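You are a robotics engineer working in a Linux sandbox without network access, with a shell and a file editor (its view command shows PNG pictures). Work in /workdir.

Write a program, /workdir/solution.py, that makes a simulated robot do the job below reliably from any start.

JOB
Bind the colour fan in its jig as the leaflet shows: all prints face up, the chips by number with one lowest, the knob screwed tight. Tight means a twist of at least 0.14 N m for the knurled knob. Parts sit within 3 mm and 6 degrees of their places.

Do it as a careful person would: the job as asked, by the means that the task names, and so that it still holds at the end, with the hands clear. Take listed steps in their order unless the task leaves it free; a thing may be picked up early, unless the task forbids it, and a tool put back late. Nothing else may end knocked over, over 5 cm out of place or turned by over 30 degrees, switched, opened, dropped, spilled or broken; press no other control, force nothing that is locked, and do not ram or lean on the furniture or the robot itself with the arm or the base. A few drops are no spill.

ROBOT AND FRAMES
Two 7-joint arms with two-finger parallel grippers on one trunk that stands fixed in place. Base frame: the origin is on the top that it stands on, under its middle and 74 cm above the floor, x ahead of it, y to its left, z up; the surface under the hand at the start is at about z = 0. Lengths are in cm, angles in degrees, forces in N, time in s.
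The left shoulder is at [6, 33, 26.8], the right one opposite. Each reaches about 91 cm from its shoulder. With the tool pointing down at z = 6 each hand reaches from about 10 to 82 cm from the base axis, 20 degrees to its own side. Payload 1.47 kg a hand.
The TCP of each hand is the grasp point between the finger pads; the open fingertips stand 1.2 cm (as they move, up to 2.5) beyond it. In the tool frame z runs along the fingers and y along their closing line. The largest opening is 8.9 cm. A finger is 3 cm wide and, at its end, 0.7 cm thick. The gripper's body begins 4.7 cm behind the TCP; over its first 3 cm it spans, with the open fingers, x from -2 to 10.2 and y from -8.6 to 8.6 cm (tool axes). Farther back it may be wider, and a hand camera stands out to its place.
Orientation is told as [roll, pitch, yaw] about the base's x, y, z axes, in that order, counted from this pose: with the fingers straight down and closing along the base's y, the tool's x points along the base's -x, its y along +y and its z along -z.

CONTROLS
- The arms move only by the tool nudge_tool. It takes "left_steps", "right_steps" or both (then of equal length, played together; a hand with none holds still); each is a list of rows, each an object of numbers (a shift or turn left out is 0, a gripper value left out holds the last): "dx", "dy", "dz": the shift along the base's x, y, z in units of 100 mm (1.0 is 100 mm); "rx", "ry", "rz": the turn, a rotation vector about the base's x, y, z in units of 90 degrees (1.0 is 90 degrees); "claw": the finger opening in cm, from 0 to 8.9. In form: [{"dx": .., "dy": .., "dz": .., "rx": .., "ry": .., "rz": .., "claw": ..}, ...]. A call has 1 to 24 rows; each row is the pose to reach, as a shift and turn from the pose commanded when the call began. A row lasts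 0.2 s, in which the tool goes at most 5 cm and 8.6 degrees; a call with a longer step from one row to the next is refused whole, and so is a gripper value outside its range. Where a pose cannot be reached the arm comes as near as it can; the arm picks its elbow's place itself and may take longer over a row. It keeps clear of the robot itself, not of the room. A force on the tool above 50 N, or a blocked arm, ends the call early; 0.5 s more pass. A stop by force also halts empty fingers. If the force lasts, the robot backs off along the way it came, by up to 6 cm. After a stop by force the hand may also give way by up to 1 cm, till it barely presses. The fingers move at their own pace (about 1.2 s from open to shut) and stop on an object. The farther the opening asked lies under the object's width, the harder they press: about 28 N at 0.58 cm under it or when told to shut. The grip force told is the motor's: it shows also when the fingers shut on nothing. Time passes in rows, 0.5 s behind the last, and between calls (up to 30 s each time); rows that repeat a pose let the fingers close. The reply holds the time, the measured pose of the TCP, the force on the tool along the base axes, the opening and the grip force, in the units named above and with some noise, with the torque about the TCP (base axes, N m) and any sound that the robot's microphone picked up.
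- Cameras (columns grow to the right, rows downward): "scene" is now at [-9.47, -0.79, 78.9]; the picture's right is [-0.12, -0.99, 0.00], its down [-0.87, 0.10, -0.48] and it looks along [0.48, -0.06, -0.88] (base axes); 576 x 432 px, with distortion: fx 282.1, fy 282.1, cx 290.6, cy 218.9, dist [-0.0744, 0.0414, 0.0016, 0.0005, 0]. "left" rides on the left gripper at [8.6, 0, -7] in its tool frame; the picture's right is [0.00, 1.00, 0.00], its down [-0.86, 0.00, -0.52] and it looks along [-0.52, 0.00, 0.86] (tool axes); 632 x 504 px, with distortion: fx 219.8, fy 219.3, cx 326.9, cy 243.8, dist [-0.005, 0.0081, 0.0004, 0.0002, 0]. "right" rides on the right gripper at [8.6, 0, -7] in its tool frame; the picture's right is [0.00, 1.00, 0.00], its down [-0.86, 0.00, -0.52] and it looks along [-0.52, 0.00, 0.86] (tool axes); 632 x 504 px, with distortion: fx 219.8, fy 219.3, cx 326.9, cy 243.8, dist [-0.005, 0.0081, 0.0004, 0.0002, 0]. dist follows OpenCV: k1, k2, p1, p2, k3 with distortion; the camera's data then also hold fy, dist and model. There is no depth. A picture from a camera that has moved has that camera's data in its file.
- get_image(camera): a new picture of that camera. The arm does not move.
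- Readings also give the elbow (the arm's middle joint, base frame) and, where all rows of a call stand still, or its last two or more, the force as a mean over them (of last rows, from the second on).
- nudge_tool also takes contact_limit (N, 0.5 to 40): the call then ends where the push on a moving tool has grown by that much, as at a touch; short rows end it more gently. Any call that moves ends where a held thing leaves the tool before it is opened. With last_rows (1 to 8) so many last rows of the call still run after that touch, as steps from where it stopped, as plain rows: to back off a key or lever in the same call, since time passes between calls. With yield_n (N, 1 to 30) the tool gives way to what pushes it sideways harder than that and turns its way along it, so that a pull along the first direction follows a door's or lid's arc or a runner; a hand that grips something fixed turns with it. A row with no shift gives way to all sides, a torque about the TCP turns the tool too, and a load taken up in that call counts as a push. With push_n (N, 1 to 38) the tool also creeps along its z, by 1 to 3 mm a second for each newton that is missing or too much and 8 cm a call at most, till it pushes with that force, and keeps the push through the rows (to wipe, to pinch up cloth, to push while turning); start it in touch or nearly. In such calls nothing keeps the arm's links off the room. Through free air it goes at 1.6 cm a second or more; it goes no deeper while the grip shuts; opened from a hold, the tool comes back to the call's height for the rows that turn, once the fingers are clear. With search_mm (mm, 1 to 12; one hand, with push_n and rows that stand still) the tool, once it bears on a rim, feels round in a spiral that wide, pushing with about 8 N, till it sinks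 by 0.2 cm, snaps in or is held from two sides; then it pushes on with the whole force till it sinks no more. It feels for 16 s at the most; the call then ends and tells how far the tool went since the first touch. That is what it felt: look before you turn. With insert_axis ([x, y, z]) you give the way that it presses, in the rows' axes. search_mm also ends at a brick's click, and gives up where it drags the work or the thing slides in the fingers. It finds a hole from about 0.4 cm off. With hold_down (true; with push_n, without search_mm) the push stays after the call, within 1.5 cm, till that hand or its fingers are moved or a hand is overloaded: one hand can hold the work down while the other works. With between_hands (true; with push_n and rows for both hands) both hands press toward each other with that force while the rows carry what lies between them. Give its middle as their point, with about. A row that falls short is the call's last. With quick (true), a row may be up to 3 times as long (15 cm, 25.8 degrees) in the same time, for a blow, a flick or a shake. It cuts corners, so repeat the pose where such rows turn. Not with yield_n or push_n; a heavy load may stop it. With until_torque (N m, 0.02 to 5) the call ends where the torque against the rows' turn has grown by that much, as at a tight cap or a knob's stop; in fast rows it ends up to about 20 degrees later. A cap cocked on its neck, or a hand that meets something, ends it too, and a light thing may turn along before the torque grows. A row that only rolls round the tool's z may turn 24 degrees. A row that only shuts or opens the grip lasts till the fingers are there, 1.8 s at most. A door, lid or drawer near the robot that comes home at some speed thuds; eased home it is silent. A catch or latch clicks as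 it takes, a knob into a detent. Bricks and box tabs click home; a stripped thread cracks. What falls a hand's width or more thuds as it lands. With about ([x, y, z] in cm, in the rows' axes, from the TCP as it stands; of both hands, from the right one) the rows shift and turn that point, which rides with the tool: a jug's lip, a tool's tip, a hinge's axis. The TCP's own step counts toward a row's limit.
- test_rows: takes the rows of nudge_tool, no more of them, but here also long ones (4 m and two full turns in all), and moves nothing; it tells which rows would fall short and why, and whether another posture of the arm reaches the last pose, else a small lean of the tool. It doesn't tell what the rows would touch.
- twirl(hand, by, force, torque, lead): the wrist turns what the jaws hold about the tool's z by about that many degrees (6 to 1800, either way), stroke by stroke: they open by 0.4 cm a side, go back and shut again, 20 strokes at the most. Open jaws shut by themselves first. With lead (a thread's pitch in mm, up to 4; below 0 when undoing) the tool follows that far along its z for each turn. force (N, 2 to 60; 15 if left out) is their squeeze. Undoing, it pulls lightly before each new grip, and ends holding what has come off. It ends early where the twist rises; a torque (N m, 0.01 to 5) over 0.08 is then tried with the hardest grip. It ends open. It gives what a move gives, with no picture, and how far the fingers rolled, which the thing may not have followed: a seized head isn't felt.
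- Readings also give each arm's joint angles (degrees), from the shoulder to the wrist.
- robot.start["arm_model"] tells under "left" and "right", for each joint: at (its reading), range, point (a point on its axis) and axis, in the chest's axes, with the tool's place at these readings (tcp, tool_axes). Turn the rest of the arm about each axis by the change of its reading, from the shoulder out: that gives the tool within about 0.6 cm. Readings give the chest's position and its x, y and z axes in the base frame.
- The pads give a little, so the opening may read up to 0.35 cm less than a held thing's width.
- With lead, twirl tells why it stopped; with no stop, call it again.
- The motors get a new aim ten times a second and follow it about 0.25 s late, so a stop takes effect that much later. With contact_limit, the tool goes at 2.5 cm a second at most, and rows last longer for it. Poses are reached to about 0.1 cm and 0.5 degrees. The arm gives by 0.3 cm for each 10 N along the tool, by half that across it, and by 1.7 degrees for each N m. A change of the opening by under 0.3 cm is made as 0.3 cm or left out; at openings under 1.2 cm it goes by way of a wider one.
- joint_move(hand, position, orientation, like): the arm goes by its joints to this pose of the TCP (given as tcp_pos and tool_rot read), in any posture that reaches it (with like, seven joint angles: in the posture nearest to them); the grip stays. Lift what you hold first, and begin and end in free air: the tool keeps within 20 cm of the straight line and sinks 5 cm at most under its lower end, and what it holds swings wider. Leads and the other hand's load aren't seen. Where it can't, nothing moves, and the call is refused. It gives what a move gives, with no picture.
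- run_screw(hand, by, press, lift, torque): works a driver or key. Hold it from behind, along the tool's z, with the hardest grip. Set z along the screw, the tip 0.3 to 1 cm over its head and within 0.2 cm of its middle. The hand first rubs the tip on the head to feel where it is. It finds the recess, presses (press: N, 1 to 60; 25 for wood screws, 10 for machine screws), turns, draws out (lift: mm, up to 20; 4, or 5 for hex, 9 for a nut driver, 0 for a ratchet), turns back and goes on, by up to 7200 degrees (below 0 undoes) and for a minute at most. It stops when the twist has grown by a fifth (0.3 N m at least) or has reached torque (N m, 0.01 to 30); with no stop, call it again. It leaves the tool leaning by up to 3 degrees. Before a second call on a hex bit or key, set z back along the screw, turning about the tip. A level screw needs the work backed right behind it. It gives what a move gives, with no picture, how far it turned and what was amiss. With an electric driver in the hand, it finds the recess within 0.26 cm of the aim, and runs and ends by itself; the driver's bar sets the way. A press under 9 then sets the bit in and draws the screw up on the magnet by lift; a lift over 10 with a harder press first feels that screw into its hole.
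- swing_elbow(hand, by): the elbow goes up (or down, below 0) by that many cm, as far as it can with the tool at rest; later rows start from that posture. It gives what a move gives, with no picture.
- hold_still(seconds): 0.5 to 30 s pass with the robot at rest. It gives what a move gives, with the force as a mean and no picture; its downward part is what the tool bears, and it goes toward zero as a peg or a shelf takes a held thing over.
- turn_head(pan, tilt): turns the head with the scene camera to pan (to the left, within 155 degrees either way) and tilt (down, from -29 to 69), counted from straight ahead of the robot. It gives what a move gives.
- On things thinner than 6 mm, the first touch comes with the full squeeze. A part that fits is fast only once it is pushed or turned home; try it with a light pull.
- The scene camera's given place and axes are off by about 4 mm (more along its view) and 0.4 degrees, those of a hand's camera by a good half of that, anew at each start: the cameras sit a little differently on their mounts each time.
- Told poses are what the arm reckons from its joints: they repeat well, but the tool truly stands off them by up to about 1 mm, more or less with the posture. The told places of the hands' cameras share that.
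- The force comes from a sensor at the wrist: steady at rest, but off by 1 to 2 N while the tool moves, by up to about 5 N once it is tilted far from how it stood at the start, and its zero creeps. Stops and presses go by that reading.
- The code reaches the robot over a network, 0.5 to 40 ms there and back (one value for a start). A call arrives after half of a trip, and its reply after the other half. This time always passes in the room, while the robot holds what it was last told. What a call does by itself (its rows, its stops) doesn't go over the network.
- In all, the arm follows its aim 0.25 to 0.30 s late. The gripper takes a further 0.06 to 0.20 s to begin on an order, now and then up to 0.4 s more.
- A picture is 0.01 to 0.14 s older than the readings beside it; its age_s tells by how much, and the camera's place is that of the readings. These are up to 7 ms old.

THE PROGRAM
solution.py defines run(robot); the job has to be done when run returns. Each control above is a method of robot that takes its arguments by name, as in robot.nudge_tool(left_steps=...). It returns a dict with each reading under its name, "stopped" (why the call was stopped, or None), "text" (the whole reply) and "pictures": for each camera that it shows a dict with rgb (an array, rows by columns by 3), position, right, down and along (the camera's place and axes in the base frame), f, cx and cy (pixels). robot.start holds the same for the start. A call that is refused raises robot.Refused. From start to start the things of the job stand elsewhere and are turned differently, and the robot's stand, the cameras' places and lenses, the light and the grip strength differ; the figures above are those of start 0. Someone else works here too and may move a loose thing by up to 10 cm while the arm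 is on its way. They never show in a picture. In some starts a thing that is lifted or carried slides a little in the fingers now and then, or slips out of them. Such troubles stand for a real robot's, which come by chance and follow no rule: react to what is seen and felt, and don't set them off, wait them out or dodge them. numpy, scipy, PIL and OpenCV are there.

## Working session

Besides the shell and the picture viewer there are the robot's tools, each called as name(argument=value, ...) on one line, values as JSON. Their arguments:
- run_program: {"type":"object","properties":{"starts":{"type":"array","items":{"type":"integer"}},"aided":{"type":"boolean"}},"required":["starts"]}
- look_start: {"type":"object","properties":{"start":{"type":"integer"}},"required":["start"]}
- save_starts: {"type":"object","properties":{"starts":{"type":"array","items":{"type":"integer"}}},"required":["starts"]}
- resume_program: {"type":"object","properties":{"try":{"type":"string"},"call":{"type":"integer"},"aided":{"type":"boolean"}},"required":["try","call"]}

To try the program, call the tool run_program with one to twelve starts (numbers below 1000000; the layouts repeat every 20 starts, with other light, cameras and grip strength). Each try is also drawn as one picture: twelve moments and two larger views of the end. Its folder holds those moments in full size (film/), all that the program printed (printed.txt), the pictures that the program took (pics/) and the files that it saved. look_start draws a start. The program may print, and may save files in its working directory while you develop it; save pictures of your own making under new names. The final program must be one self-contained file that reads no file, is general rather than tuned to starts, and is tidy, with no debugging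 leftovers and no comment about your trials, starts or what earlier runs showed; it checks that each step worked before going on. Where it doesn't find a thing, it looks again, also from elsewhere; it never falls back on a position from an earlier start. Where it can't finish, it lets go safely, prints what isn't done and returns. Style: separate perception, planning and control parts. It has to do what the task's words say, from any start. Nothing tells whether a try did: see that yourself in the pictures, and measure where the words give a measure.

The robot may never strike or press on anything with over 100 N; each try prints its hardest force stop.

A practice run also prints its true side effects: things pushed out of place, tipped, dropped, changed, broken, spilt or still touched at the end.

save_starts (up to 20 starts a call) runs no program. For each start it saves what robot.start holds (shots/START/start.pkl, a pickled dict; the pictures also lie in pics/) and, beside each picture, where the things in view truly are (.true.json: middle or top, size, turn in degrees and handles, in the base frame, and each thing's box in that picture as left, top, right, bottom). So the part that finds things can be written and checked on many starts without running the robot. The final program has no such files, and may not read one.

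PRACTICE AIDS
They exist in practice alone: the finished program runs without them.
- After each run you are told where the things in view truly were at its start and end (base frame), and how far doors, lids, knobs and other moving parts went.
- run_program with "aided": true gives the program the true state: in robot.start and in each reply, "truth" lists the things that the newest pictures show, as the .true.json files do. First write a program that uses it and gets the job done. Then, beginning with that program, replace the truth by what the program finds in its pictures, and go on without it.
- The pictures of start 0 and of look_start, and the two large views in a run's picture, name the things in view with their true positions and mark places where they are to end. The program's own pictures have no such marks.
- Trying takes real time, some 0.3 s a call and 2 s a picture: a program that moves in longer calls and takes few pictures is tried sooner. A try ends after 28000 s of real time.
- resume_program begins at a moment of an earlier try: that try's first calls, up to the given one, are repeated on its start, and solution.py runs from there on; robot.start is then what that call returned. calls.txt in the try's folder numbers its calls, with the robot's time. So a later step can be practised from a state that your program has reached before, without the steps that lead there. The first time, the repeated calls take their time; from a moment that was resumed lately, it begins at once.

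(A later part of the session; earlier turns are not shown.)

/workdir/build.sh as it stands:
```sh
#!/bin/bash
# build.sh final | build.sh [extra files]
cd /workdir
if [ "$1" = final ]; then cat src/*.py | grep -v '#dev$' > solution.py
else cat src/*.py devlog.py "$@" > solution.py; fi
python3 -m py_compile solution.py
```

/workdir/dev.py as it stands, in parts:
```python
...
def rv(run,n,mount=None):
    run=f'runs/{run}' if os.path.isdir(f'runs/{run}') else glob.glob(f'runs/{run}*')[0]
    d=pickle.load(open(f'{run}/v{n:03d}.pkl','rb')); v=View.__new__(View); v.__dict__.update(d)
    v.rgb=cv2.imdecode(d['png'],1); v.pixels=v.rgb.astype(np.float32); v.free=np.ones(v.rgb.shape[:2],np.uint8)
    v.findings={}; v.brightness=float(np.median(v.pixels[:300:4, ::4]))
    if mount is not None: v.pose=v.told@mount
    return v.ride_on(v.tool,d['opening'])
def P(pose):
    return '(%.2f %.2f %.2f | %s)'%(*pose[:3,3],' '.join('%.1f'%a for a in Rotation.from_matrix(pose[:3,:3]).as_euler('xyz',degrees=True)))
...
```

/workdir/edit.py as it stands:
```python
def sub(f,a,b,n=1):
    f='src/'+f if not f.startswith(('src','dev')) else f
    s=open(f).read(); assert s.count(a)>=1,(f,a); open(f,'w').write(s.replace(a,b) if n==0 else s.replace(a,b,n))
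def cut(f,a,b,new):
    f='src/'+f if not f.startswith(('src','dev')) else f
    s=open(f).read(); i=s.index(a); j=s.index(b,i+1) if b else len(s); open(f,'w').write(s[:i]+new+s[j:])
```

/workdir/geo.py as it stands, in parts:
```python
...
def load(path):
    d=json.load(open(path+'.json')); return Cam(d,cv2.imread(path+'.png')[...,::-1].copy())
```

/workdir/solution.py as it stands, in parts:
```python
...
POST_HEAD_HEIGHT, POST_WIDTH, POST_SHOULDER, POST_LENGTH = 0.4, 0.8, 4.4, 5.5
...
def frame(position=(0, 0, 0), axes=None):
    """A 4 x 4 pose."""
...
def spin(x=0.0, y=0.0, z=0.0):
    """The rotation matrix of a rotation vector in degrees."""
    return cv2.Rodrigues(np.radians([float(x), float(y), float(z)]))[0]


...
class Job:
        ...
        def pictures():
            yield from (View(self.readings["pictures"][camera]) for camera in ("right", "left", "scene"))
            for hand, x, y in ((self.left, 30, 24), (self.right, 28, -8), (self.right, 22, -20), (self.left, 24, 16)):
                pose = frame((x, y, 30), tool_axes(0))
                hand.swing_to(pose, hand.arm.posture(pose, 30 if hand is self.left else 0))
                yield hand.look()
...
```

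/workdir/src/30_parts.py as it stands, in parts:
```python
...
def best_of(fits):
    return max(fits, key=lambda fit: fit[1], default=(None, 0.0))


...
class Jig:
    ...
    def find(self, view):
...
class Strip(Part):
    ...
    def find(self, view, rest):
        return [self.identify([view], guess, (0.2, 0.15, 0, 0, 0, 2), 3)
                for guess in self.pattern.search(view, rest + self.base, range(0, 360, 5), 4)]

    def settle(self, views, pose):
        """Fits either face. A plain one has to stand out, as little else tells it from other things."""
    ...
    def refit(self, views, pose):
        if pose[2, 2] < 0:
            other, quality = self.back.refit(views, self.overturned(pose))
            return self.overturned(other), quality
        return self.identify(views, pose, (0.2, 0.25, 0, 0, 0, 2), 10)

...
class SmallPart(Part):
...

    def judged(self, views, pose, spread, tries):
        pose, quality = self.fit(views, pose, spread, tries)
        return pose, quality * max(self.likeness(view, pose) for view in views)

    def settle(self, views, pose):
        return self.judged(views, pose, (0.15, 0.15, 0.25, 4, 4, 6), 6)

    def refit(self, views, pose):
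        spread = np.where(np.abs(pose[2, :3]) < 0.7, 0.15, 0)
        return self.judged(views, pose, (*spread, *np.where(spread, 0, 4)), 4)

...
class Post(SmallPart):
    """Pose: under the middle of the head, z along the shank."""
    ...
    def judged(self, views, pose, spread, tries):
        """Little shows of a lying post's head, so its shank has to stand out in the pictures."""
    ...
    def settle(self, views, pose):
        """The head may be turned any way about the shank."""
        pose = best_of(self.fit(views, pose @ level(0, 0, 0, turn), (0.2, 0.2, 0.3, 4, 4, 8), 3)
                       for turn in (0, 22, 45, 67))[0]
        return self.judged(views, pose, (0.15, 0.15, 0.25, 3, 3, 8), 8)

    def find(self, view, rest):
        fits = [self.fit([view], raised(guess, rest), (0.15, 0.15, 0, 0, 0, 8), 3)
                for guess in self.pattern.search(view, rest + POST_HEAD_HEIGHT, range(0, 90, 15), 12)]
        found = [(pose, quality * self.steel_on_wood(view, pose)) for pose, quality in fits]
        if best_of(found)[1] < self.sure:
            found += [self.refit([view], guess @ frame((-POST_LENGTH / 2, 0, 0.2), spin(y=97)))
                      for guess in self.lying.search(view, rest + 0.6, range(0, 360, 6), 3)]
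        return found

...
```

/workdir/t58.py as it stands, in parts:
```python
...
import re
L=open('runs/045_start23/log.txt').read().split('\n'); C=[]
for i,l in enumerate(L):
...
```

View /tmp/a.png

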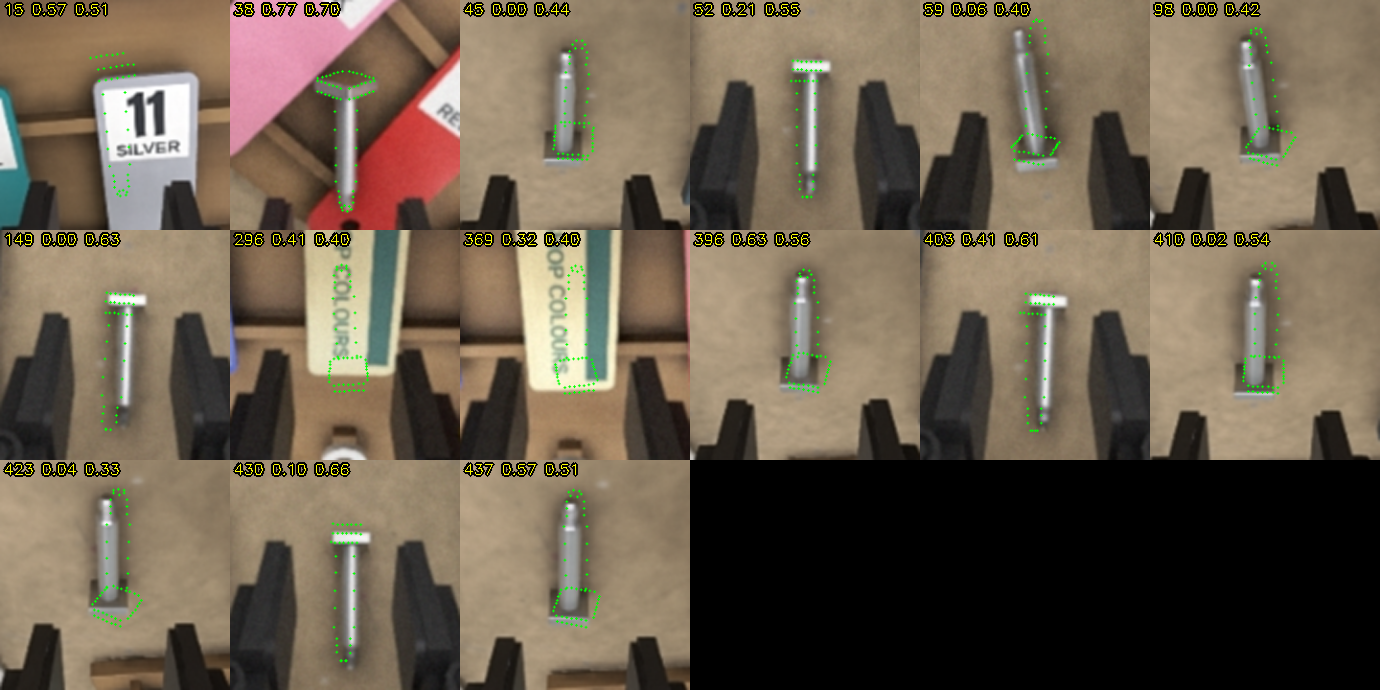

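```bash
cd /workdir && python3 - <<'E'
from edit import sub
sub('30_parts.py','''    def judged(self, views, pose, spread, tries):
        """Little shows of a lying post's head, so its shank has to stand out in the pictures."""
        pose, quality = super().judged(views, pose, spread, tries)
''','''    def vetted(self, views, pose, quality):
        """Little shows of a lying post's head, so a search takes one only if its shank stands out."""
''')
sub('30_parts.py','''        return self.judged(views, pose, (0.15, 0.15, 0.25, 3, 3, 8), 8)
''','''        return self.vetted(views, *self.judged(views, pose, (0.15, 0.15, 0.25, 3, 3, 8), 8))
''')
sub('30_parts.py','''            found += [self.refit([view], guess @ frame((-POST_LENGTH / 2, 0, 0.2), spin(y=97)))
''','''            found += [self.vetted([view], *self.refit([view], guess @ frame((-POST_LENGTH / 2, 0, 0.2), spin(y=97))))
''')
E
./build.sh final && diff solution_final_044.py solution.py; awk 'length>120' solution.py | wc -l
OMP_NUM_THREADS=1 timeout 200 python3 - <<'E'
from dev import *
post=Post(); v=rv('045_start23',52); g=frame((44.11,3.92,0.87),Rotation.from_euler('xyz',(-90.9,-4.3,175.7),degrees=True).as_matrix())
print('refit',post.refit([v],g)[1]); vs=[rv('045_start23',n) for n in (49,50,51)]
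p,q=post.settle(vs,g); print('settle',P(p),q); p,q=best_of(post.find(vs[-1],0.0)); print('find',P(p),q)
E
cp -r src src_bak38
```

```text
940,942c940,941
<     def judged(self, views, pose, spread, tries):
<         """Little shows of a lying post's head, so its shank has to stand out in the pictures."""
<         pose, quality = super().judged(views, pose, spread, tries)
---
>     def vetted(self, views, pose, quality):
>         """Little shows of a lying post's head, so a search takes one only if its shank stands out."""
953c952
<         return self.judged(views, pose, (0.15, 0.15, 0.25, 3, 3, 8), 8)
---
>         return self.vetted(views, *self.judged(views, pose, (0.15, 0.15, 0.25, 3, 3, 8), 8))
960c959
<             found += [self.refit([view], guess @ frame((-POST_LENGTH / 2, 0, 0.2), spin(y=97)))
---
>             found += [self.vetted([view], *self.refit([view], guess @ frame((-POST_LENGTH / 2, 0, 0.2), spin(y=97))))
0
refit 0.5476190476190477
settle (44.35 3.92 0.81 | 176.5 85.3 76.4) 0.660111665322747
find (52.57 -12.29 0.81 | -177.9 83.0 -84.0) 0.5090909090909091
```

run_program(starts=[64,65,66,67,68,69,70,71,72,73,74,75])

```text
start 64: the program ran to its end; ended at 1299 s after 592 calls; force stops 0; side effects: none; picture: runs/047_start64/film.png
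truly, at the start (base frame, cm): binding post middle [37.4, -31.4, 3.9], turned 83.0 degrees; back cover middle [36.6, 27.5, 2.2], turned -90.0 degrees; red chip middle [29.5, -25.3, 2.1], turned -90.0 degrees; orange chip middle [22.4, 14.2, 2.1], turned -90.0 degrees; yellow chip middle [43.7, -25.3, 2.1], turned -90.0 degrees; green chip middle [36.7, 7.7, 2.1], turned -90.0 degrees; teal chip middle [22.4, 27.4, 2.1], turned -90.0 degrees; blue chip middle [29.5, -38.5, 2.1], turned -90.0 degrees; purple chip middle [36.6, 20.9, 2.1], turned -90.0 degrees; pink chip middle [29.5, -18.7, 2.1], turned -90.0 degrees; brown chip middle [22.5, 7.6, 2.1], turned -90.0 degrees; grey chip middle [43.7, -18.7, 2.1], turned -90.0 degrees; silver chip middle [22.4, 20.8, 2.1], turned -90.0 degrees; white chip middle [36.6, 14.3, 2.1], turned -90.0 degrees; title cover middle [29.5, -31.9, 2.2], turned -90.0 degrees; nylon washer middle [40.7, -32.1, 2.1], turned -90.0 degrees
truly, at the end (base frame, cm): binding post middle [26.7, -6.0, 4.2], turned 90.0 degrees; back cover middle [30.7, -6.0, 2.1], turned -90.0 degrees; red chip middle [30.6, -6.0, 2.4], turned -89.0 degrees; orange chip middle [30.7, -6.0, 2.6], turned -90.0 degrees; yellow chip middle [30.7, -6.0, 2.9], turned -90.0 degrees; green chip middle [30.6, -6.0, 3.1], turned -89.0 degrees; teal chip middle [30.6, -6.0, 3.4], turned -89.0 degrees; blue chip middle [30.7, -6.0, 3.6], turned -89.0 degrees; purple chip middle [30.7, -6.0, 3.9], turned -89.0 degrees; pink chip middle [30.7, -6.1, 4.1], turned -90.0 degrees; brown chip middle [30.7, -6.0, 4.4], turned -90.0 degrees; grey chip middle [30.6, -5.7, 5.4], turned -84.0 degrees; silver chip middle [22.4, 20.8, 2.1], turned -90.0 degrees; white chip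 middle [36.6, 14.3, 2.1], turned -90.0 degrees; title cover middle [29.5, -31.9, 2.2], turned -90.0 degrees; nylon washer middle [40.7, -32.1, 2.1], turned -90.0 degrees
chip 10: it slipped out of the fingers
Stopped: the chip 10 is not to be found. Not done: chip 10, chip 11, chip 12, title cover, washer, knob.

start 65: the program ran to its end; ended at 706 s after 357 calls; force stops 0; side effects: none; picture: runs/047_start65/film.png
truly, at the start (base frame, cm): binding post middle [41.0, -33.4, 3.9], turned -90.0 degrees; back cover middle [37.8, 34.5, 2.2], turned -81.0 degrees; red chip middle [29.3, -20.2, 2.1], turned -90.0 degrees; orange chip middle [25.8, 19.2, 2.1], turned -81.0 degrees; yellow chip middle [43.5, -20.2, 2.1], turned -90.0 degrees; green chip middle [40.9, 14.9, 2.1], turned -81.0 degrees; teal chip middle [23.7, 32.3, 2.1], turned -81.0 degrees; blue chip middle [29.3, -33.4, 2.1], turned -90.0 degrees; purple chip middle [38.8, 28.0, 2.1], turned -81.0 degrees; pink chip middle [29.3, -13.6, 2.1], turned -90.0 degrees; brown chip middle [26.8, 12.7, 2.1], turned -81.0 degrees; grey chip middle [43.5, -13.6, 2.1], turned -90.0 degrees; silver chip middle [24.8, 25.8, 2.1], turned -81.0 degrees; white chip middle [39.8, 21.5, 2.1], turned -81.0 degrees; title cover middle [29.3, -26.8, 2.2], turned -90.0 degrees; nylon washer middle [40.5, -27.0, 2.1], turned -90.0 degrees
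truly, at the end (base frame, cm): binding post middle [26.7, -1.0, 4.2], turned -92.0 degrees; back cover middle [30.6, -1.0, 2.1], turned -90.0 degrees; red chip middle [30.7, -1.0, 2.4], turned -90.0 degrees; orange chip middle [30.7, -1.0, 2.6], turned -90.0 degrees; yellow chip middle [30.7, -1.0, 2.9], turned -90.0 degrees; green chip middle [30.7, -1.0, 3.1], turned -90.0 degrees; teal chip middle [30.7, -1.0, 3.4], turned -90.0 degrees; blue chip middle [30.7, -1.0, 3.6], turned -90.0 degrees; purple chip middle [30.7, -1.0, 3.8], turned -90.0 degrees; pink chip middle [30.7, -1.0, 4.1], turned -90.0 degrees; brown chip middle [30.7, -1.0, 4.3], turned -90.0 degrees; grey chip middle [30.7, -1.0, 4.6], turned -90.0 degrees; silver chip middle [30.7, -1.0, 4.8], turned -90.0 degrees; white chip middle [30.7, -1.0, 5.1], turned -90.0 degrees; title cover middle [30.7, -1.0, 5.3], turned -90.0 degrees; nylon washer middle [26.7, -1.0, 5.7], turned -90.0 degrees
The fan is bound and the knob is tight.

start 66: the program ran to its end; ended at 926 s after 506 calls; force stops 0; side effects: none; picture: runs/047_start66/film.png
truly, at the start (base frame, cm): binding post middle [32.2, -30.6, 3.9], turned 23.0 degrees; back cover middle [36.4, 34.4, 2.2], turned -91.0 degrees; red chip middle [22.8, -21.1, 2.1], turned -83.0 degrees; orange chip middle [21.9, 21.6, 2.1], turned -91.0 degrees; yellow chip middle [36.9, -19.4, 2.1], turned -83.0 degrees; green chip middle [35.9, 14.6, 2.1], turned -91.0 degrees; teal chip middle [22.2, 34.8, 2.1], turned -91.0 degrees; blue chip middle [24.4, -34.2, 2.1], turned -83.0 degrees; purple chip middle [36.2, 27.8, 2.1], turned -91.0 degrees; pink chip middle [22.0, -14.6, 2.1], turned -83.0 degrees; brown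 chip middle [21.7, 15.0, 2.1], turned -91.0 degrees; grey chip middle [36.1, -12.9, 2.1], turned -83.0 degrees; silver chip middle [22.0, 28.2, 2.1], turned -91.0 degrees; white chip middle [36.1, 21.2, 2.1], turned -91.0 degrees; title cover middle [23.6, -27.7, 2.2], turned -83.0 degrees; nylon washer middle [34.8, -26.5, 2.1], turned -83.0 degrees
truly, at the end (base frame, cm): binding post middle [21.7, -1.0, 4.2], turned -2.0 degrees; back cover middle [25.7, -1.0, 2.1], turned -90.0 degrees; red chip middle [25.6, -0.9, 2.4], turned -90.0 degrees; orange chip middle [25.7, -1.0, 2.6], turned -90.0 degrees; yellow chip middle [25.7, -1.0, 2.9], turned -90.0 degrees; green chip middle [25.7, -0.9, 3.1], turned -90.0 degrees; teal chip middle [25.7, -1.0, 3.4], turned -90.0 degrees; blue chip middle [25.7, -1.0, 3.6], turned -90.0 degrees; purple chip middle [25.7, -1.0, 3.8], turned -90.0 degrees; pink chip middle [25.7, -1.0, 4.1], turned -90.0 degrees; brown chip middle [25.7, -1.0, 4.3], turned -90.0 degrees; grey chip middle [25.7, -1.0, 4.6], turned -90.0 degrees; silver chip middle [25.7, -1.0, 4.8], turned -90.0 degrees; white chip middle [25.7, -1.0, 5.1], turned -90.0 degrees; title cover middle [25.7, -1.0, 5.3], turned -90.0 degrees; nylon washer middle [21.7, -1.0, 5.7], turned -81.0 degrees
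knob: it slipped out of the fingers
knob: it slipped out of the fingers
The fan is bound and the knob is tight.

start 67: the program ran to its end; ended at 801 s after 393 calls; force stops 0; side effects: none; picture: runs/047_start67/film.png
truly, at the start (base frame, cm): binding post middle [28.9, -24.6, 3.9], turned -107.0 degrees; back cover middle [41.0, 38.6, 2.2], turned -82.0 degrees; red chip middle [23.4, -14.6, 2.1], turned -103.0 degrees; orange chip middle [28.7, 23.6, 2.1], turned -82.0 degrees; yellow chip middle [37.2, -17.7, 2.1], turned -103.0 degrees; green chip middle [43.6, 19.0, 2.1], turned -82.0 degrees; teal chip middle [26.9, 36.7, 2.1], turned -82.0 degrees; blue chip middle [20.5, -27.5, 2.1], turned -103.0 degrees; purple chip middle [41.9, 32.0, 2.1], turned -82.0 degrees; pink chip middle [24.8, -8.2, 2.1], turned -103.0 degrees; brown chip middle [29.5, 17.1, 2.1], turned -82.0 degrees; grey chip middle [38.7, -11.2, 2.1], turned -103.0 degrees; silver chip middle [27.8, 30.2, 2.1], turned -82.0 degrees; white chip middle [42.7, 25.5, 2.1], turned -82.0 degrees; title cover middle [21.9, -21.0, 2.2], turned -103.0 degrees; nylon washer middle [32.8, -23.7, 2.1], turned -103.0 degrees
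truly, at the end (base frame, cm): binding post middle [26.7, 4.0, 4.2], turned -93.0 degrees; back cover middle [30.7, 4.0, 2.1], turned -91.0 degrees; red chip middle [30.7, 4.1, 2.4], turned -90.0 degrees; orange chip middle [30.7, 4.0, 2.6], turned -90.0 degrees; yellow chip middle [30.7, 4.1, 2.9], turned -90.0 degrees; green chip middle [30.7, 4.0, 3.1], turned -90.0 degrees; teal chip middle [30.7, 4.0, 3.4], turned -90.0 degrees; blue chip middle [30.7, 4.1, 3.6], turned -90.0 degrees; purple chip middle [30.7, 4.0, 3.8], turned -90.0 degrees; pink chip middle [30.7, 4.0, 4.1], turned -90.0 degrees; brown chip middle [30.7, 4.1, 4.3], turned -90.0 degrees; grey chip middle [30.7, 4.1, 4.6], turned -90.0 degrees; silver chip middle [30.7, 4.0, 4.8], turned -90.0 degrees; white chip middle [30.7, 4.0, 5.1], turned -90.0 degrees; title cover middle [30.7, 4.1, 5.3], turned -90.0 degrees; nylon washer middle [26.7, 4.1, 5.7], turned -105.0 degrees
The fan is bound and the knob is tight.

start 68: the program ran to its end; ended at 732 s after 388 calls; force stops 0; side effects: none; picture: runs/047_start68/film.png
truly, at the start (base frame, cm): binding post middle [34.9, -34.0, 3.9], turned -94.0 degrees; back cover middle [36.4, 32.3, 2.2], turned -83.0 degrees; red chip middle [24.1, -20.1, 2.1], turned -94.0 degrees; orange chip middle [23.8, 17.5, 2.1], turned -83.0 degrees; yellow chip middle [38.3, -21.0, 2.1], turned -94.0 degrees; green chip middle [38.7, 12.7, 2.1], turned -83.0 degrees; teal chip middle [22.2, 30.6, 2.1], turned -83.0 degrees; blue chip middle [23.3, -33.3, 2.1], turned -94.0 degrees; purple chip middle [37.1, 25.8, 2.1], turned -83.0 degrees; pink chip middle [24.5, -13.5, 2.1], turned -94.0 degrees; brown chip middle [24.6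, 11.0, 2.1], turned -83.0 degrees; grey chip middle [38.7, -14.4, 2.1], turned -94.0 degrees; silver chip middle [23.0, 24.1, 2.1], turned -83.0 degrees; white chip middle [37.9, 19.2, 2.1], turned -83.0 degrees; title cover middle [23.7, -26.7, 2.2], turned -94.0 degrees; nylon washer middle [34.9, -27.6, 2.1], turned -94.0 degrees
truly, at the end (base frame, cm): binding post middle [21.7, -1.0, 4.2], turned -4.0 degrees; back cover middle [25.7, -1.1, 2.1], turned -90.0 degrees; red chip middle [25.7, -1.0, 2.4], turned -90.0 degrees; orange chip middle [25.7, -1.0, 2.6], turned -90.0 degrees; yellow chip middle [25.7, -1.0, 2.9], turned -90.0 degrees; green chip middle [25.7, -1.0, 3.1], turned -90.0 degrees; teal chip middle [25.7, -1.0, 3.4], turned -90.0 degrees; blue chip middle [25.7, -1.0, 3.6], turned -90.0 degrees; purple chip middle [25.7, -1.0, 3.8], turned -90.0 degrees; pink chip middle [25.7, -1.0, 4.1], turned -90.0 degrees; brown chip middle [25.7, -0.9, 4.3], turned -90.0 degrees; grey chip middle [25.7, -1.0, 4.6], turned -90.0 degrees; silver chip middle [25.7, -1.0, 4.8], turned -90.0 degrees; white chip middle [25.7, -1.0, 5.1], turned -90.0 degrees; title cover middle [25.7, -1.0, 5.3], turned -90.0 degrees; nylon washer middle [21.7, -1.0, 5.7], turned -95.0 degrees
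post: it is not seen in the fingers
The fan is bound and the knob is tight.

start 69: the program ran to its end; ended at 734 s after 389 calls; force stops 0; side effects: none; picture: runs/047_start69/film.png
truly, at the start (base frame, cm): binding post middle [35.8, -37.7, 3.9], turned -60.0 degrees; back cover middle [41.2, 29.1, 2.2], turned -89.0 degrees; red chip middle [23.4, -30.4, 2.1], turned -71.0 degrees; orange chip middle [27.1, 15.7, 2.1], turned -89.0 degrees; yellow chip middle [36.7, -25.7, 2.1], turned -71.0 degrees; green chip middle [41.4, 9.3, 2.1], turned -89.0 degrees; teal chip middle [27.0, 28.9, 2.1], turned -89.0 degrees; blue chip middle [27.8, -42.8, 2.1], turned -71.0 degrees; purple chip middle [41.2, 22.5, 2.1], turned -89.0 degrees; pink chip middle [21.2, -24.2, 2.1], turned -71.0 degrees; brown chip middle [27.2, 9.1, 2.1], turned -89.0 degrees; grey chip middle [34.5, -19.4, 2.1], turned -71.0 degrees; silver chip middle [27.0, 22.3, 2.1], turned -89.0 degrees; white chip middle [41.3, 15.9, 2.1], turned -89.0 degrees; title cover middle [25.6, -36.6, 2.2], turned -71.0 degrees; nylon washer middle [36.2, -33.1, 2.1], turned -71.0 degrees
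truly, at the end (base frame, cm): binding post middle [26.7, -6.0, 4.2], turned -92.0 degrees; back cover middle [30.6, -6.0, 2.1], turned -90.0 degrees; red chip middle [30.7, -6.0, 2.4], turned -90.0 degrees; orange chip middle [30.7, -6.0, 2.6], turned -90.0 degrees; yellow chip middle [30.7, -6.0, 2.9], turned -90.0 degrees; green chip middle [30.7, -6.0, 3.1], turned -90.0 degrees; teal chip middle [30.7, -5.9, 3.4], turned -90.0 degrees; blue chip middle [30.7, -6.0, 3.6], turned -90.0 degrees; purple chip middle [30.7, -5.9, 3.8], turned -90.0 degrees; pink chip middle [30.7, -6.0, 4.1], turned -90.0 degrees; brown chip middle [30.7, -5.9, 4.3], turned -90.0 degrees; grey chip middle [30.7, -5.9, 4.6], turned -90.0 degrees; silver chip middle [30.7, -6.0, 4.8], turned -90.0 degrees; white chip middle [30.7, -6.0, 5.1], turned -90.0 degrees; title cover middle [30.7, -6.0, 5.3], turned -90.0 degrees; nylon washer middle [26.7, -6.0, 5.7], turned -70.0 degrees
The fan is bound and the knob is tight.

start 70: the program ran to its end; ended at 757 s after 400 calls; force stops 0; side effects: none; picture: runs/047_start70/film.png
truly, at the start (base frame, cm): binding post middle [31.0, -34.0, 3.9], turned 145.0 degrees; back cover middle [35.8, 34.0, 2.2], turned -93.0 degrees; red chip middle [21.7, -20.6, 2.1], turned -87.0 degrees; orange chip middle [20.8, 21.6, 2.1], turned -93.0 degrees; yellow chip middle [35.9, -19.9, 2.1], turned -87.0 degrees; green chip middle [34.6, 14.2, 2.1], turned -93.0 degrees; teal chip middle [21.6, 34.8, 2.1], turned -93.0 degrees; blue chip middle [22.4, -33.8, 2.1], turned -87.0 degrees; purple chip middle [35.4, 27.4, 2.1], turned -93.0 degrees; pink chip middle [21.4, -14.0, 2.1], turned -87.0 degrees; brown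 chip middle [20.4, 15.0, 2.1], turned -93.0 degrees; grey chip middle [35.5, -13.3, 2.1], turned -87.0 degrees; silver chip middle [21.2, 28.2, 2.1], turned -93.0 degrees; white chip middle [35.0, 20.8, 2.1], turned -93.0 degrees; title cover middle [22.1, -27.2, 2.2], turned -87.0 degrees; nylon washer middle [33.3, -26.8, 2.1], turned -87.0 degrees
truly, at the end (base frame, cm): binding post middle [21.7, -1.0, 4.2], turned 178.0 degrees; back cover middle [25.6, -1.0, 2.1], turned -90.0 degrees; red chip middle [25.7, -1.0, 2.4], turned -90.0 degrees; orange chip middle [25.7, -1.0, 2.6], turned -90.0 degrees; yellow chip middle [25.6, -1.0, 2.9], turned -90.0 degrees; green chip middle [25.7, -1.0, 3.1], turned -90.0 degrees; teal chip middle [25.7, -0.9, 3.4], turned -90.0 degrees; blue chip middle [25.7, -1.1, 3.6], turned -90.0 degrees; purple chip middle [25.7, -1.0, 3.8], turned -91.0 degrees; pink chip middle [25.7, -1.0, 4.1], turned -90.0 degrees; brown chip middle [25.7, -1.0, 4.3], turned -90.0 degrees; grey chip middle [25.7, -1.0, 4.6], turned -90.0 degrees; silver chip middle [25.7, -1.0, 4.8], turned -90.0 degrees; white chip middle [25.7, -1.0, 5.1], turned -90.0 degrees; title cover middle [25.7, -1.0, 5.3], turned -90.0 degrees; nylon washer middle [21.7, -1.0, 5.7], turned -84.0 degrees
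The fan is bound and the knob is tight.

start 71: the program ran to its end; ended at 745 s after 382 calls; force stops 0; side effects: none; picture: runs/047_start71/film.png
truly, at the start (base frame, cm): binding post middle [41.1, -29.0, 3.9], turned -88.0 degrees; back cover middle [39.3, 36.9, 2.2], turned -88.0 degrees; red chip middle [28.9, -16.2, 2.1], turned -88.0 degrees; orange chip middle [25.6, 23.1, 2.1], turned -88.0 degrees; yellow chip middle [43.1, -15.7, 2.1], turned -88.0 degrees; green chip middle [40.1, 17.1, 2.1], turned -88.0 degrees; teal chip middle [25.1, 36.3, 2.1], turned -88.0 degrees; blue chip middle [29.4, -29.4, 2.1], turned -88.0 degrees; purple chip middle [39.6, 30.3, 2.1], turned -88.0 degrees; pink chip middle [28.7, -9.6, 2.1], turned -88.0 degrees; brown chip middle [25.9, 16.5, 2.1], turned -88.0 degrees; grey chip middle [42.9, -9.1, 2.1], turned -88.0 degrees; silver chip middle [25.4, 29.7, 2.1], turned -88.0 degrees; white chip middle [39.8, 23.7, 2.1], turned -88.0 degrees; title cover middle [29.1, -22.8, 2.2], turned -88.0 degrees; nylon washer middle [40.3, -22.6, 2.1], turned -88.0 degrees
truly, at the end (base frame, cm): binding post middle [26.7, 4.0, 4.2], turned -93.0 degrees; back cover middle [30.7, 4.0, 2.1], turned -90.0 degrees; red chip middle [30.7, 4.0, 2.4], turned -90.0 degrees; orange chip middle [30.7, 4.0, 2.6], turned -90.0 degrees; yellow chip middle [30.7, 4.0, 2.9], turned -91.0 degrees; green chip middle [30.7, 4.0, 3.1], turned -90.0 degrees; teal chip middle [30.7, 4.1, 3.4], turned -90.0 degrees; blue chip middle [30.7, 4.0, 3.6], turned -90.0 degrees; purple chip middle [30.7, 4.0, 3.8], turned -90.0 degrees; pink chip middle [30.7, 4.0, 4.1], turned -90.0 degrees; brown chip middle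 [30.7, 4.0, 4.3], turned -90.0 degrees; grey chip middle [30.7, 4.0, 4.6], turned -90.0 degrees; silver chip middle [30.7, 4.0, 4.8], turned -90.0 degrees; white chip middle [30.7, 4.1, 5.1], turned -90.0 degrees; title cover middle [30.7, 4.0, 5.3], turned -90.0 degrees; nylon washer middle [26.7, 4.0, 5.7], turned -88.0 degrees
The fan is bound and the knob is tight.

start 72: the program ran to its end; ended at 752 s after 392 calls; force stops 0; side effects: none; picture: runs/047_start72/film.png
truly, at the start (base frame, cm): binding post middle [30.3, -37.7, 3.9], turned -166.0 degrees; back cover middle [37.8, 27.5, 2.2], turned -99.0 degrees; red chip middle [22.1, -25.2, 2.1], turned -88.0 degrees; orange chip middle [21.6, 16.8, 2.1], turned -99.0 degrees; yellow chip middle [36.3, -24.7, 2.1], turned -88.0 degrees; green chip middle [34.5, 8.0, 2.1], turned -99.0 degrees; teal chip middle [23.8, 29.8, 2.1], turned -99.0 degrees; blue chip middle [22.6, -38.3, 2.1], turned -88.0 degrees; purple chip middle [36.7, 21.0, 2.1], turned -99.0 degrees; pink chip middle [21.9, -18.6, 2.1], turned -88.0 degrees; brown chip middle [20.5, 10.3, 2.1], turned -99.0 degrees; grey chip middle [36.1, -18.1, 2.1], turned -88.0 degrees; silver chip middle [22.7, 23.3, 2.1], turned -99.0 degrees; white chip middle [35.6, 14.5, 2.1], turned -99.0 degrees; title cover middle [22.4, -31.7, 2.2], turned -88.0 degrees; nylon washer middle [33.6, -31.6, 2.1], turned -88.0 degrees
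truly, at the end (base frame, cm): binding post middle [21.7, -6.0, 4.2], turned 177.0 degrees; back cover middle [25.7, -6.0, 2.1], turned -90.0 degrees; red chip middle [25.8, -6.0, 2.4], turned -90.0 degrees; orange chip middle [25.7, -6.0, 2.6], turned -90.0 degrees; yellow chip middle [25.8, -6.0, 2.9], turned -90.0 degrees; green chip middle [25.7, -6.0, 3.1], turned -89.0 degrees; teal chip middle [25.7, -5.9, 3.4], turned -90.0 degrees; blue chip middle [25.7, -6.0, 3.6], turned -90.0 degrees; purple chip middle [25.7, -6.0, 3.8], turned -90.0 degrees; pink chip middle [25.7, -6.0, 4.1], turned -90.0 degrees; brown chip middle [25.7, -6.0, 4.3], turned -90.0 degrees; grey chip middle [25.7, -6.0, 4.6], turned -90.0 degrees; silver chip middle [25.7, -6.0, 4.8], turned -90.0 degrees; white chip middle [25.7, -6.0, 5.1], turned -90.0 degrees; title cover middle [25.7, -6.0, 5.3], turned -90.0 degrees; nylon washer middle [21.7, -6.0, 5.7], turned -87.0 degrees
The fan is bound and the knob is tight.

start 73: the program ran to its end; ended at 884 s after 457 calls; force stops 0; side effects: none; picture: runs/047_start73/film.png
truly, at the start (base frame, cm): binding post middle [38.8, -23.8, 3.9], turned -88.0 degrees; back cover middle [39.5, 41.7, 2.2], turned -87.0 degrees; red chip middle [26.7, -11.0, 2.1], turned -88.0 degrees; orange chip middle [26.1, 27.6, 2.1], turned -87.0 degrees; yellow chip middle [40.9, -10.6, 2.1], turned -88.0 degrees; green chip middle [40.7, 21.9, 2.1], turned -87.0 degrees; teal chip middle [25.3, 40.8, 2.1], turned -87.0 degrees; blue chip middle [27.1, -24.2, 2.1], turned -88.0 degrees; purple chip middle [39.9, 35.1, 2.1], turned -87.0 degrees; pink chip middle [26.5, -4.4, 2.1], turned -88.0 degrees; brown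 chip middle [26.5, 21.0, 2.1], turned -87.0 degrees; grey chip middle [40.7, -4.0, 2.1], turned -88.0 degrees; silver chip middle [25.7, 34.2, 2.1], turned -87.0 degrees; white chip middle [40.3, 28.5, 2.1], turned -87.0 degrees; title cover middle [26.9, -17.6, 2.2], turned -88.0 degrees; nylon washer middle [38.1, -17.5, 2.1], turned -88.0 degrees
truly, at the end (base frame, cm): binding post middle [26.7, 9.0, 4.2], turned -92.0 degrees; back cover middle [30.7, 8.9, 2.1], turned -90.0 degrees; red chip middle [30.7, 9.1, 2.4], turned -89.0 degrees; orange chip middle [30.7, 9.0, 2.6], turned -89.0 degrees; yellow chip middle [30.7, 9.1, 2.9], turned -89.0 degrees; green chip middle [30.7, 9.0, 3.1], turned -90.0 degrees; teal chip middle [30.7, 9.1, 3.4], turned -90.0 degrees; blue chip middle [30.7, 9.0, 3.6], turned -90.0 degrees; purple chip middle [30.7, 9.0, 3.8], turned -90.0 degrees; pink chip middle [30.7, 9.0, 4.1], turned -90.0 degrees; brown chip middle [30.7, 9.0, 4.3], turned -90.0 degrees; grey chip middle [30.7, 9.0, 4.6], turned -90.0 degrees; silver chip middle [30.7, 9.0, 4.8], turned -90.0 degrees; white chip middle [30.7, 9.0, 5.1], turned -90.0 degrees; title cover middle [30.7, 9.0, 5.3], turned -90.0 degrees; nylon washer middle [26.7, 9.0, 5.7], turned -88.0 degrees
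The fan is bound and the knob is tight.

start 74: the program ran to its end; ended at 731 s after 383 calls; force stops 0; side effects: none; picture: runs/047_start74/film.png
truly, at the start (base frame, cm): binding post middle [29.0, -27.7, 3.9], turned 53.0 degrees; back cover middle [37.8, 38.7, 2.2], turned -102.0 degrees; red chip middle [18.3, -16.6, 2.1], turned -87.0 degrees; orange chip middle [21.1, 28.7, 2.1], turned -102.0 degrees; yellow chip middle [32.5, -15.8, 2.1], turned -87.0 degrees; green chip middle [33.6, 19.3, 2.1], turned -102.0 degrees; teal chip middle [23.9, 41.6, 2.1], turned -102.0 degrees; blue chip middle [19.0, -29.7, 2.1], turned -87.0 degrees; purple chip middle [36.4, 32.2, 2.1], turned -102.0 degrees; pink chip middle [18.0, -10.0, 2.1], turned -87.0 degrees; brown chip middle [19.7, 22.3, 2.1], turned -102.0 degrees; grey chip middle [32.2, -9.2, 2.1], turned -87.0 degrees; silver chip middle [22.5, 35.2, 2.1], turned -102.0 degrees; white chip middle [35.0, 25.8, 2.1], turned -102.0 degrees; title cover middle [18.7, -23.2, 2.2], turned -87.0 degrees; nylon washer middle [29.9, -22.8, 2.1], turned -87.0 degrees
truly, at the end (base frame, cm): binding post middle [21.7, 4.0, 4.2], turned 87.0 degrees; back cover middle [25.7, 4.0, 2.1], turned -90.0 degrees; red chip middle [25.7, 4.0, 2.4], turned -91.0 degrees; orange chip middle [25.7, 4.0, 2.6], turned -91.0 degrees; yellow chip middle [25.7, 4.0, 2.9], turned -91.0 degrees; green chip middle [25.7, 4.0, 3.1], turned -90.0 degrees; teal chip middle [25.7, 4.0, 3.4], turned -90.0 degrees; blue chip middle [25.7, 4.0, 3.6], turned -90.0 degrees; purple chip middle [25.7, 4.0, 3.8], turned -90.0 degrees; pink chip middle [25.7, 4.0, 4.1], turned -90.0 degrees; brown chip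 middle [25.7, 4.0, 4.3], turned -90.0 degrees; grey chip middle [25.7, 4.1, 4.6], turned -90.0 degrees; silver chip middle [25.7, 4.1, 4.8], turned -89.0 degrees; white chip middle [25.8, 4.0, 5.1], turned -90.0 degrees; title cover middle [25.7, 4.0, 5.3], turned -90.0 degrees; nylon washer middle [21.7, 4.0, 5.7], turned -86.0 degrees
chip 6: it is not seen in the fingers
The fan is bound and the knob is tight.

start 75: the program ran to its end; ended at 758 s after 388 calls; force stops 0; side effects: none; picture: runs/047_start75/film.png
truly, at the start (base frame, cm): binding post middle [34.0, -34.4, 3.9], turned -99.0 degrees; back cover middle [35.5, 31.6, 2.2], turned -90.0 degrees; red chip middle [24.3, -20.2, 2.1], turned -90.0 degrees; orange chip middle [21.4, 18.3, 2.1], turned -90.0 degrees; yellow chip middle [38.5, -20.2, 2.1], turned -90.0 degrees; green chip middle [35.6, 11.8, 2.1], turned -90.0 degrees; teal chip middle [21.3, 31.5, 2.1], turned -90.0 degrees; blue chip middle [24.3, -33.4, 2.1], turned -90.0 degrees; purple chip middle [35.5, 25.0, 2.1], turned -90.0 degrees; pink chip middle [24.3, -13.6, 2.1], turned -90.0 degrees; brown chip middle [21.4, 11.7, 2.1], turned -90.0 degrees; grey chip middle [38.5, -13.6, 2.1], turned -90.0 degrees; silver chip middle [21.3, 24.9, 2.1], turned -90.0 degrees; white chip middle [35.6, 18.4, 2.1], turned -90.0 degrees; title cover middle [24.3, -26.8, 2.2], turned -90.0 degrees; nylon washer middle [35.5, -27.0, 2.1], turned -90.0 degrees
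truly, at the end (base frame, cm): binding post middle [21.7, -1.0, 4.2], turned -93.0 degrees; back cover middle [25.7, -1.0, 2.1], turned -90.0 degrees; red chip middle [25.8, -1.0, 2.4], turned -91.0 degrees; orange chip middle [25.7, -1.0, 2.6], turned -90.0 degrees; yellow chip middle [25.7, -1.0, 2.9], turned -90.0 degrees; green chip middle [25.7, -0.9, 3.1], turned -90.0 degrees; teal chip middle [25.7, -0.9, 3.4], turned -90.0 degrees; blue chip middle [25.7, -1.0, 3.6], turned -90.0 degrees; purple chip middle [25.6, -1.0, 3.8], turned -90.0 degrees; pink chip middle [25.7, -1.0, 4.1], turned -90.0 degrees; brown chip middle [25.7, -1.0, 4.3], turned -90.0 degrees; grey chip middle [25.7, -1.0, 4.6], turned -91.0 degrees; silver chip middle [25.7, -1.0, 4.8], turned -90.0 degrees; white chip middle [25.7, -1.0, 5.1], turned -90.0 degrees; title cover middle [25.7, -1.0, 5.3], turned -90.0 degrees; nylon washer middle [21.7, -1.0, 5.7], turned -91.0 degrees
The fan is bound and the knob is tight.
```

```bash
cd /workdir && cp solution.py solution_final_047.py && awk '{printf "%s:%s:%s ", $1,$2,substr($4,1,5)}' runs/047_start64/calls.txt | tr ' ' '\n' | sed -n '235,300p' | tr '\n' ' '; echo; ls runs/047_start64/pics | grep png | tr '\n' ' ' | cut -c600-1500; python3 - <<'E'
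import glob,json,cv2,numpy as np
J={65:(26.7,-1),66:(21.7,-1),67:(26.7,4),68:(21.7,-1),69:(26.7,-6),70:(21.7,-1),71:(26.7,4),72:(21.7,-6),73:(26.7,9),74:(21.7,4),75:(21.7,-1)}
ims=[]
for s,(x,y) in J.items():
    f=sorted(glob.glob(f'runs/047_start{s}/pics/*.png'))[-1]; d=json.load(open(f[:-3]+'json')); im=cv2.imread(f)
    def pr(p):
        q=np.array(p)-d['position']; z=q@d['along']; return np.array([d['cx']+d['f']*(q@d['right'])/z, d['cy']+d['f']*(q@d['down'])/z])
    c=pr((x+2.5,y,5.5)).round().astype(int); o=np.maximum(c-(110,130),0)
    crop=cv2.resize(im[o[1]:o[1]+240,o[0]:o[0]+220],None,fx=1.3,fy=1.3,interpolation=cv2.INTER_CUBIC)
    for a in np.linspace(0,2*np.pi,16,endpoint=False):
        q=((pr((x+1.2*np.cos(a),y+1.2*np.sin(a),7.25))-o+.5)*1.3).astype(int); cv2.circle(crop,tuple(map(int,q)),1,(0,255,0),-1)
    cv2.putText(crop,str(s),(4,18),0,.6,(0,255,255),2); ims.append(cv2.resize(crop,(286,312)))
ims.append(ims[0]*0)
cv2.imwrite('/tmp/knobs047.png',np.vstack([np.hstack(ims[i:i+4]) for i in (0,4,8)]))
E
echo; for s in $(seq 65 75); do echo -n "$s: "; grep -B1 twirl runs/047_start$s/calls.txt | awk '$4!=""{if($4=="twirl")printf "%.0f ", $2-p; p=$2}'; echo -n "| "; done
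```

```text
235:345.6:nudge 236:349.5:nudge 237:351.0:nudge 238:352.4:nudge 239:353.5:nudge 240:353.5:get_i 241:356.7:nudge 242:358.6:joint 243:360.8:joint 244:362.7:nudge 245:362.7:get_i 246:363.6:nudge 247:366.0:nudge 248:368.1:nudge 249:370.7:nudge 250:370.7:get_i 251:371.8:nudge 252:373.1:nudge 253:374.2:nudge 254:376.2:joint 255:376.2:get_i 256:379.5:joint 257:379.5:get_i 258:381.5:joint 259:381.5:get_i 260:383.6:joint 261:383.6:get_i 262:387.1:joint 263:387.1:get_i 264:389.3:joint 265:389.3:get_i 266:403.1:joint 267:403.1:get_i 268:406.7:joint 269:406.7:get_i 270:408.8:joint 271:408.8:get_i 272:420.3:joint 273:420.3:get_i 274:423.8:joint 275:423.8:get_i 276:425.9:joint 277:426.0:get_i 278:437.3:joint 279:437.3:get_i 280:441.7:joint 281:442.9:joint 282:442.9:get_i 283:447.6:joint 284:449.4:joint 285:449.4:get_i 286:454.0:joint 287:455.8:joint 288:455.8:get_i 289:460.7:joint 290:462.5:joint 291:462.5:get_i 292:467.6:joint 293:467.6:get_i 294:472.7:joint 295:475.0:joint 296:475.0:get_i 297:480.1:joint 298:482.5:joint 299:482.5:get_i 300:487.5:joint 
_right.png 225_right.png 230_left.png 236_left.png 242_left.png 248_right.png 253_right.png 260_right.png 265_left.png 271_left.png 277_left.png 283_right.png 288_right.png 293_right.png 295_right.png 298_right.png 300_right.png 302_right.png 304_right.png 307_right.png 309_right.png 311_right.png 313_right.png 315_right.png 318_right.png 320_right.png 323_left.png 327_right.png 330_left.png 333_right.png 335_right.png 339_left.png 342_right.png 344_right.png 346_right.png 349_right.png 352_left.png 355_right.png 357_right.png 360_right.png 362_right.png 365_left.png 368_right.png 372_left.png 375_right.png 378_left.png 381_right.png 383_right.png 385_right.png 388_right.png 390_right.png 392_right.png 394_right.png 396_right.png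 398_right.png 402_left.png 404_left.png 406_left.png 408_left.png 410_left.png 412_left.png 416_right.png 418_right.png 420_right.png 422_right.png 424_right.png

65: 51 52 60 12 | 66: 52 50 50 12 14 | 67: 50 51 51 12 13 | 68: 49 50 50 12 14 | 69: 49 50 56 12 | 70: 49 51 56 12 | 71: 49 51 50 12 12 | 72: 51 51 59 13 | 73: 49 51 50 13 12 | 74: 48 50 50 12 13 | 75: 48 51 58 13 | 
```

View /tmp/knobs047.png

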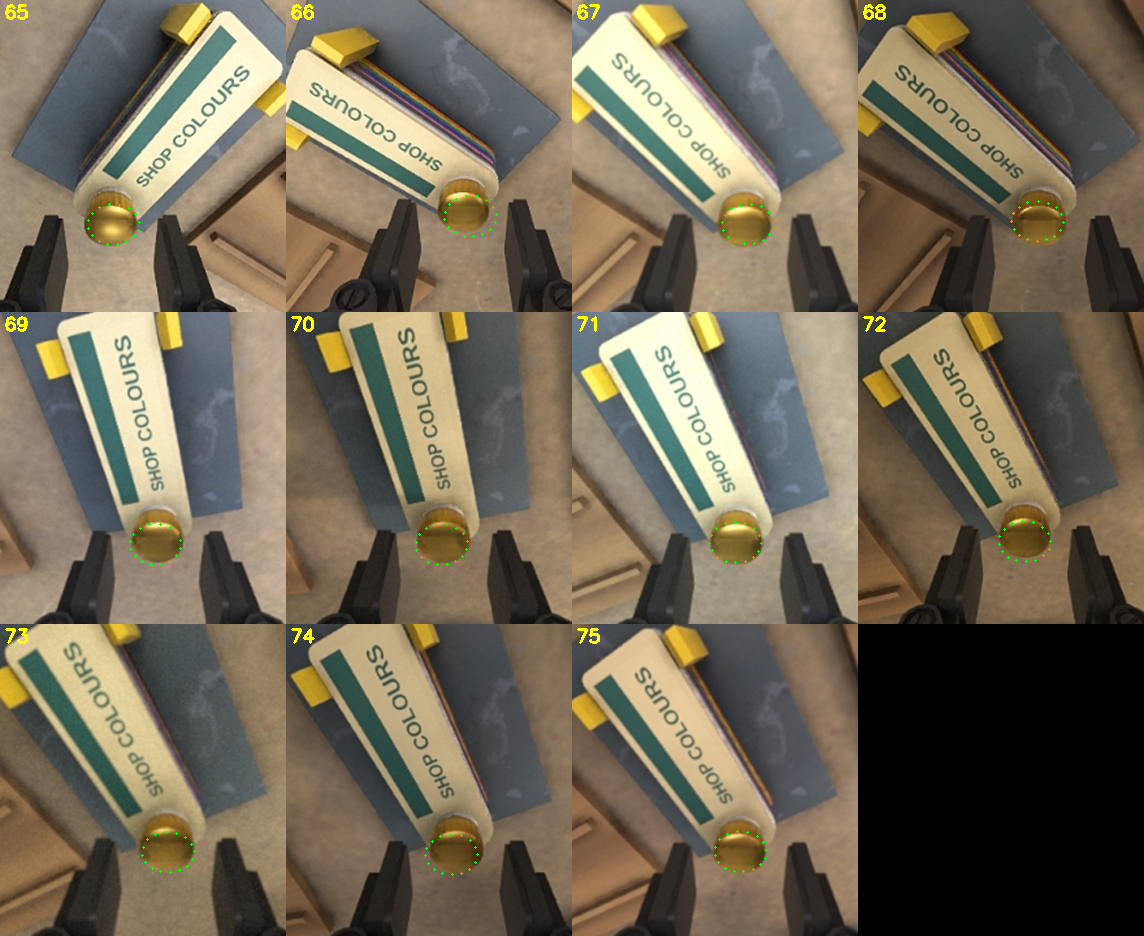

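```bash
cd /workdir && python3 - <<'E'
import cv2,numpy as np,glob
L=[f'runs/047_start64/pics/{n}_right.png' for n in '288 293 295 298 300 302 304 307'.split()]
ims=[]
for f in L:
    im=cv2.imread(f)[110:350,200:450]; im=cv2.resize(im,(400,384),interpolation=cv2.INTER_CUBIC)
    cv2.putText(im,f[14:16]+' '+f[22:25],(4,18),0,.6,(0,255,255),2); ims.append(im)
A=np.vstack([np.hstack(ims[i:i+4]) for i in (0,4)])
ims=[]
for s,a,b in ((68,18,26),(74,40,48)):
    F=sorted(glob.glob(f'runs/047_start{s}/pics/*.png')); 
    row=[]
    for f in F[a:b]:
        im=cv2.resize(cv2.imread(f)[110:380,190:460],(200,200)); cv2.putText(im,f[14:16]+' '+f[22:25],(4,18),0,.6,(0,255,255),2); row.append(im)
    ims.append(np.hstack(row))
cv2.imwrite('/tmp/c.png',np.vstack([A]+ims))
E
```

```text
(no output)
```

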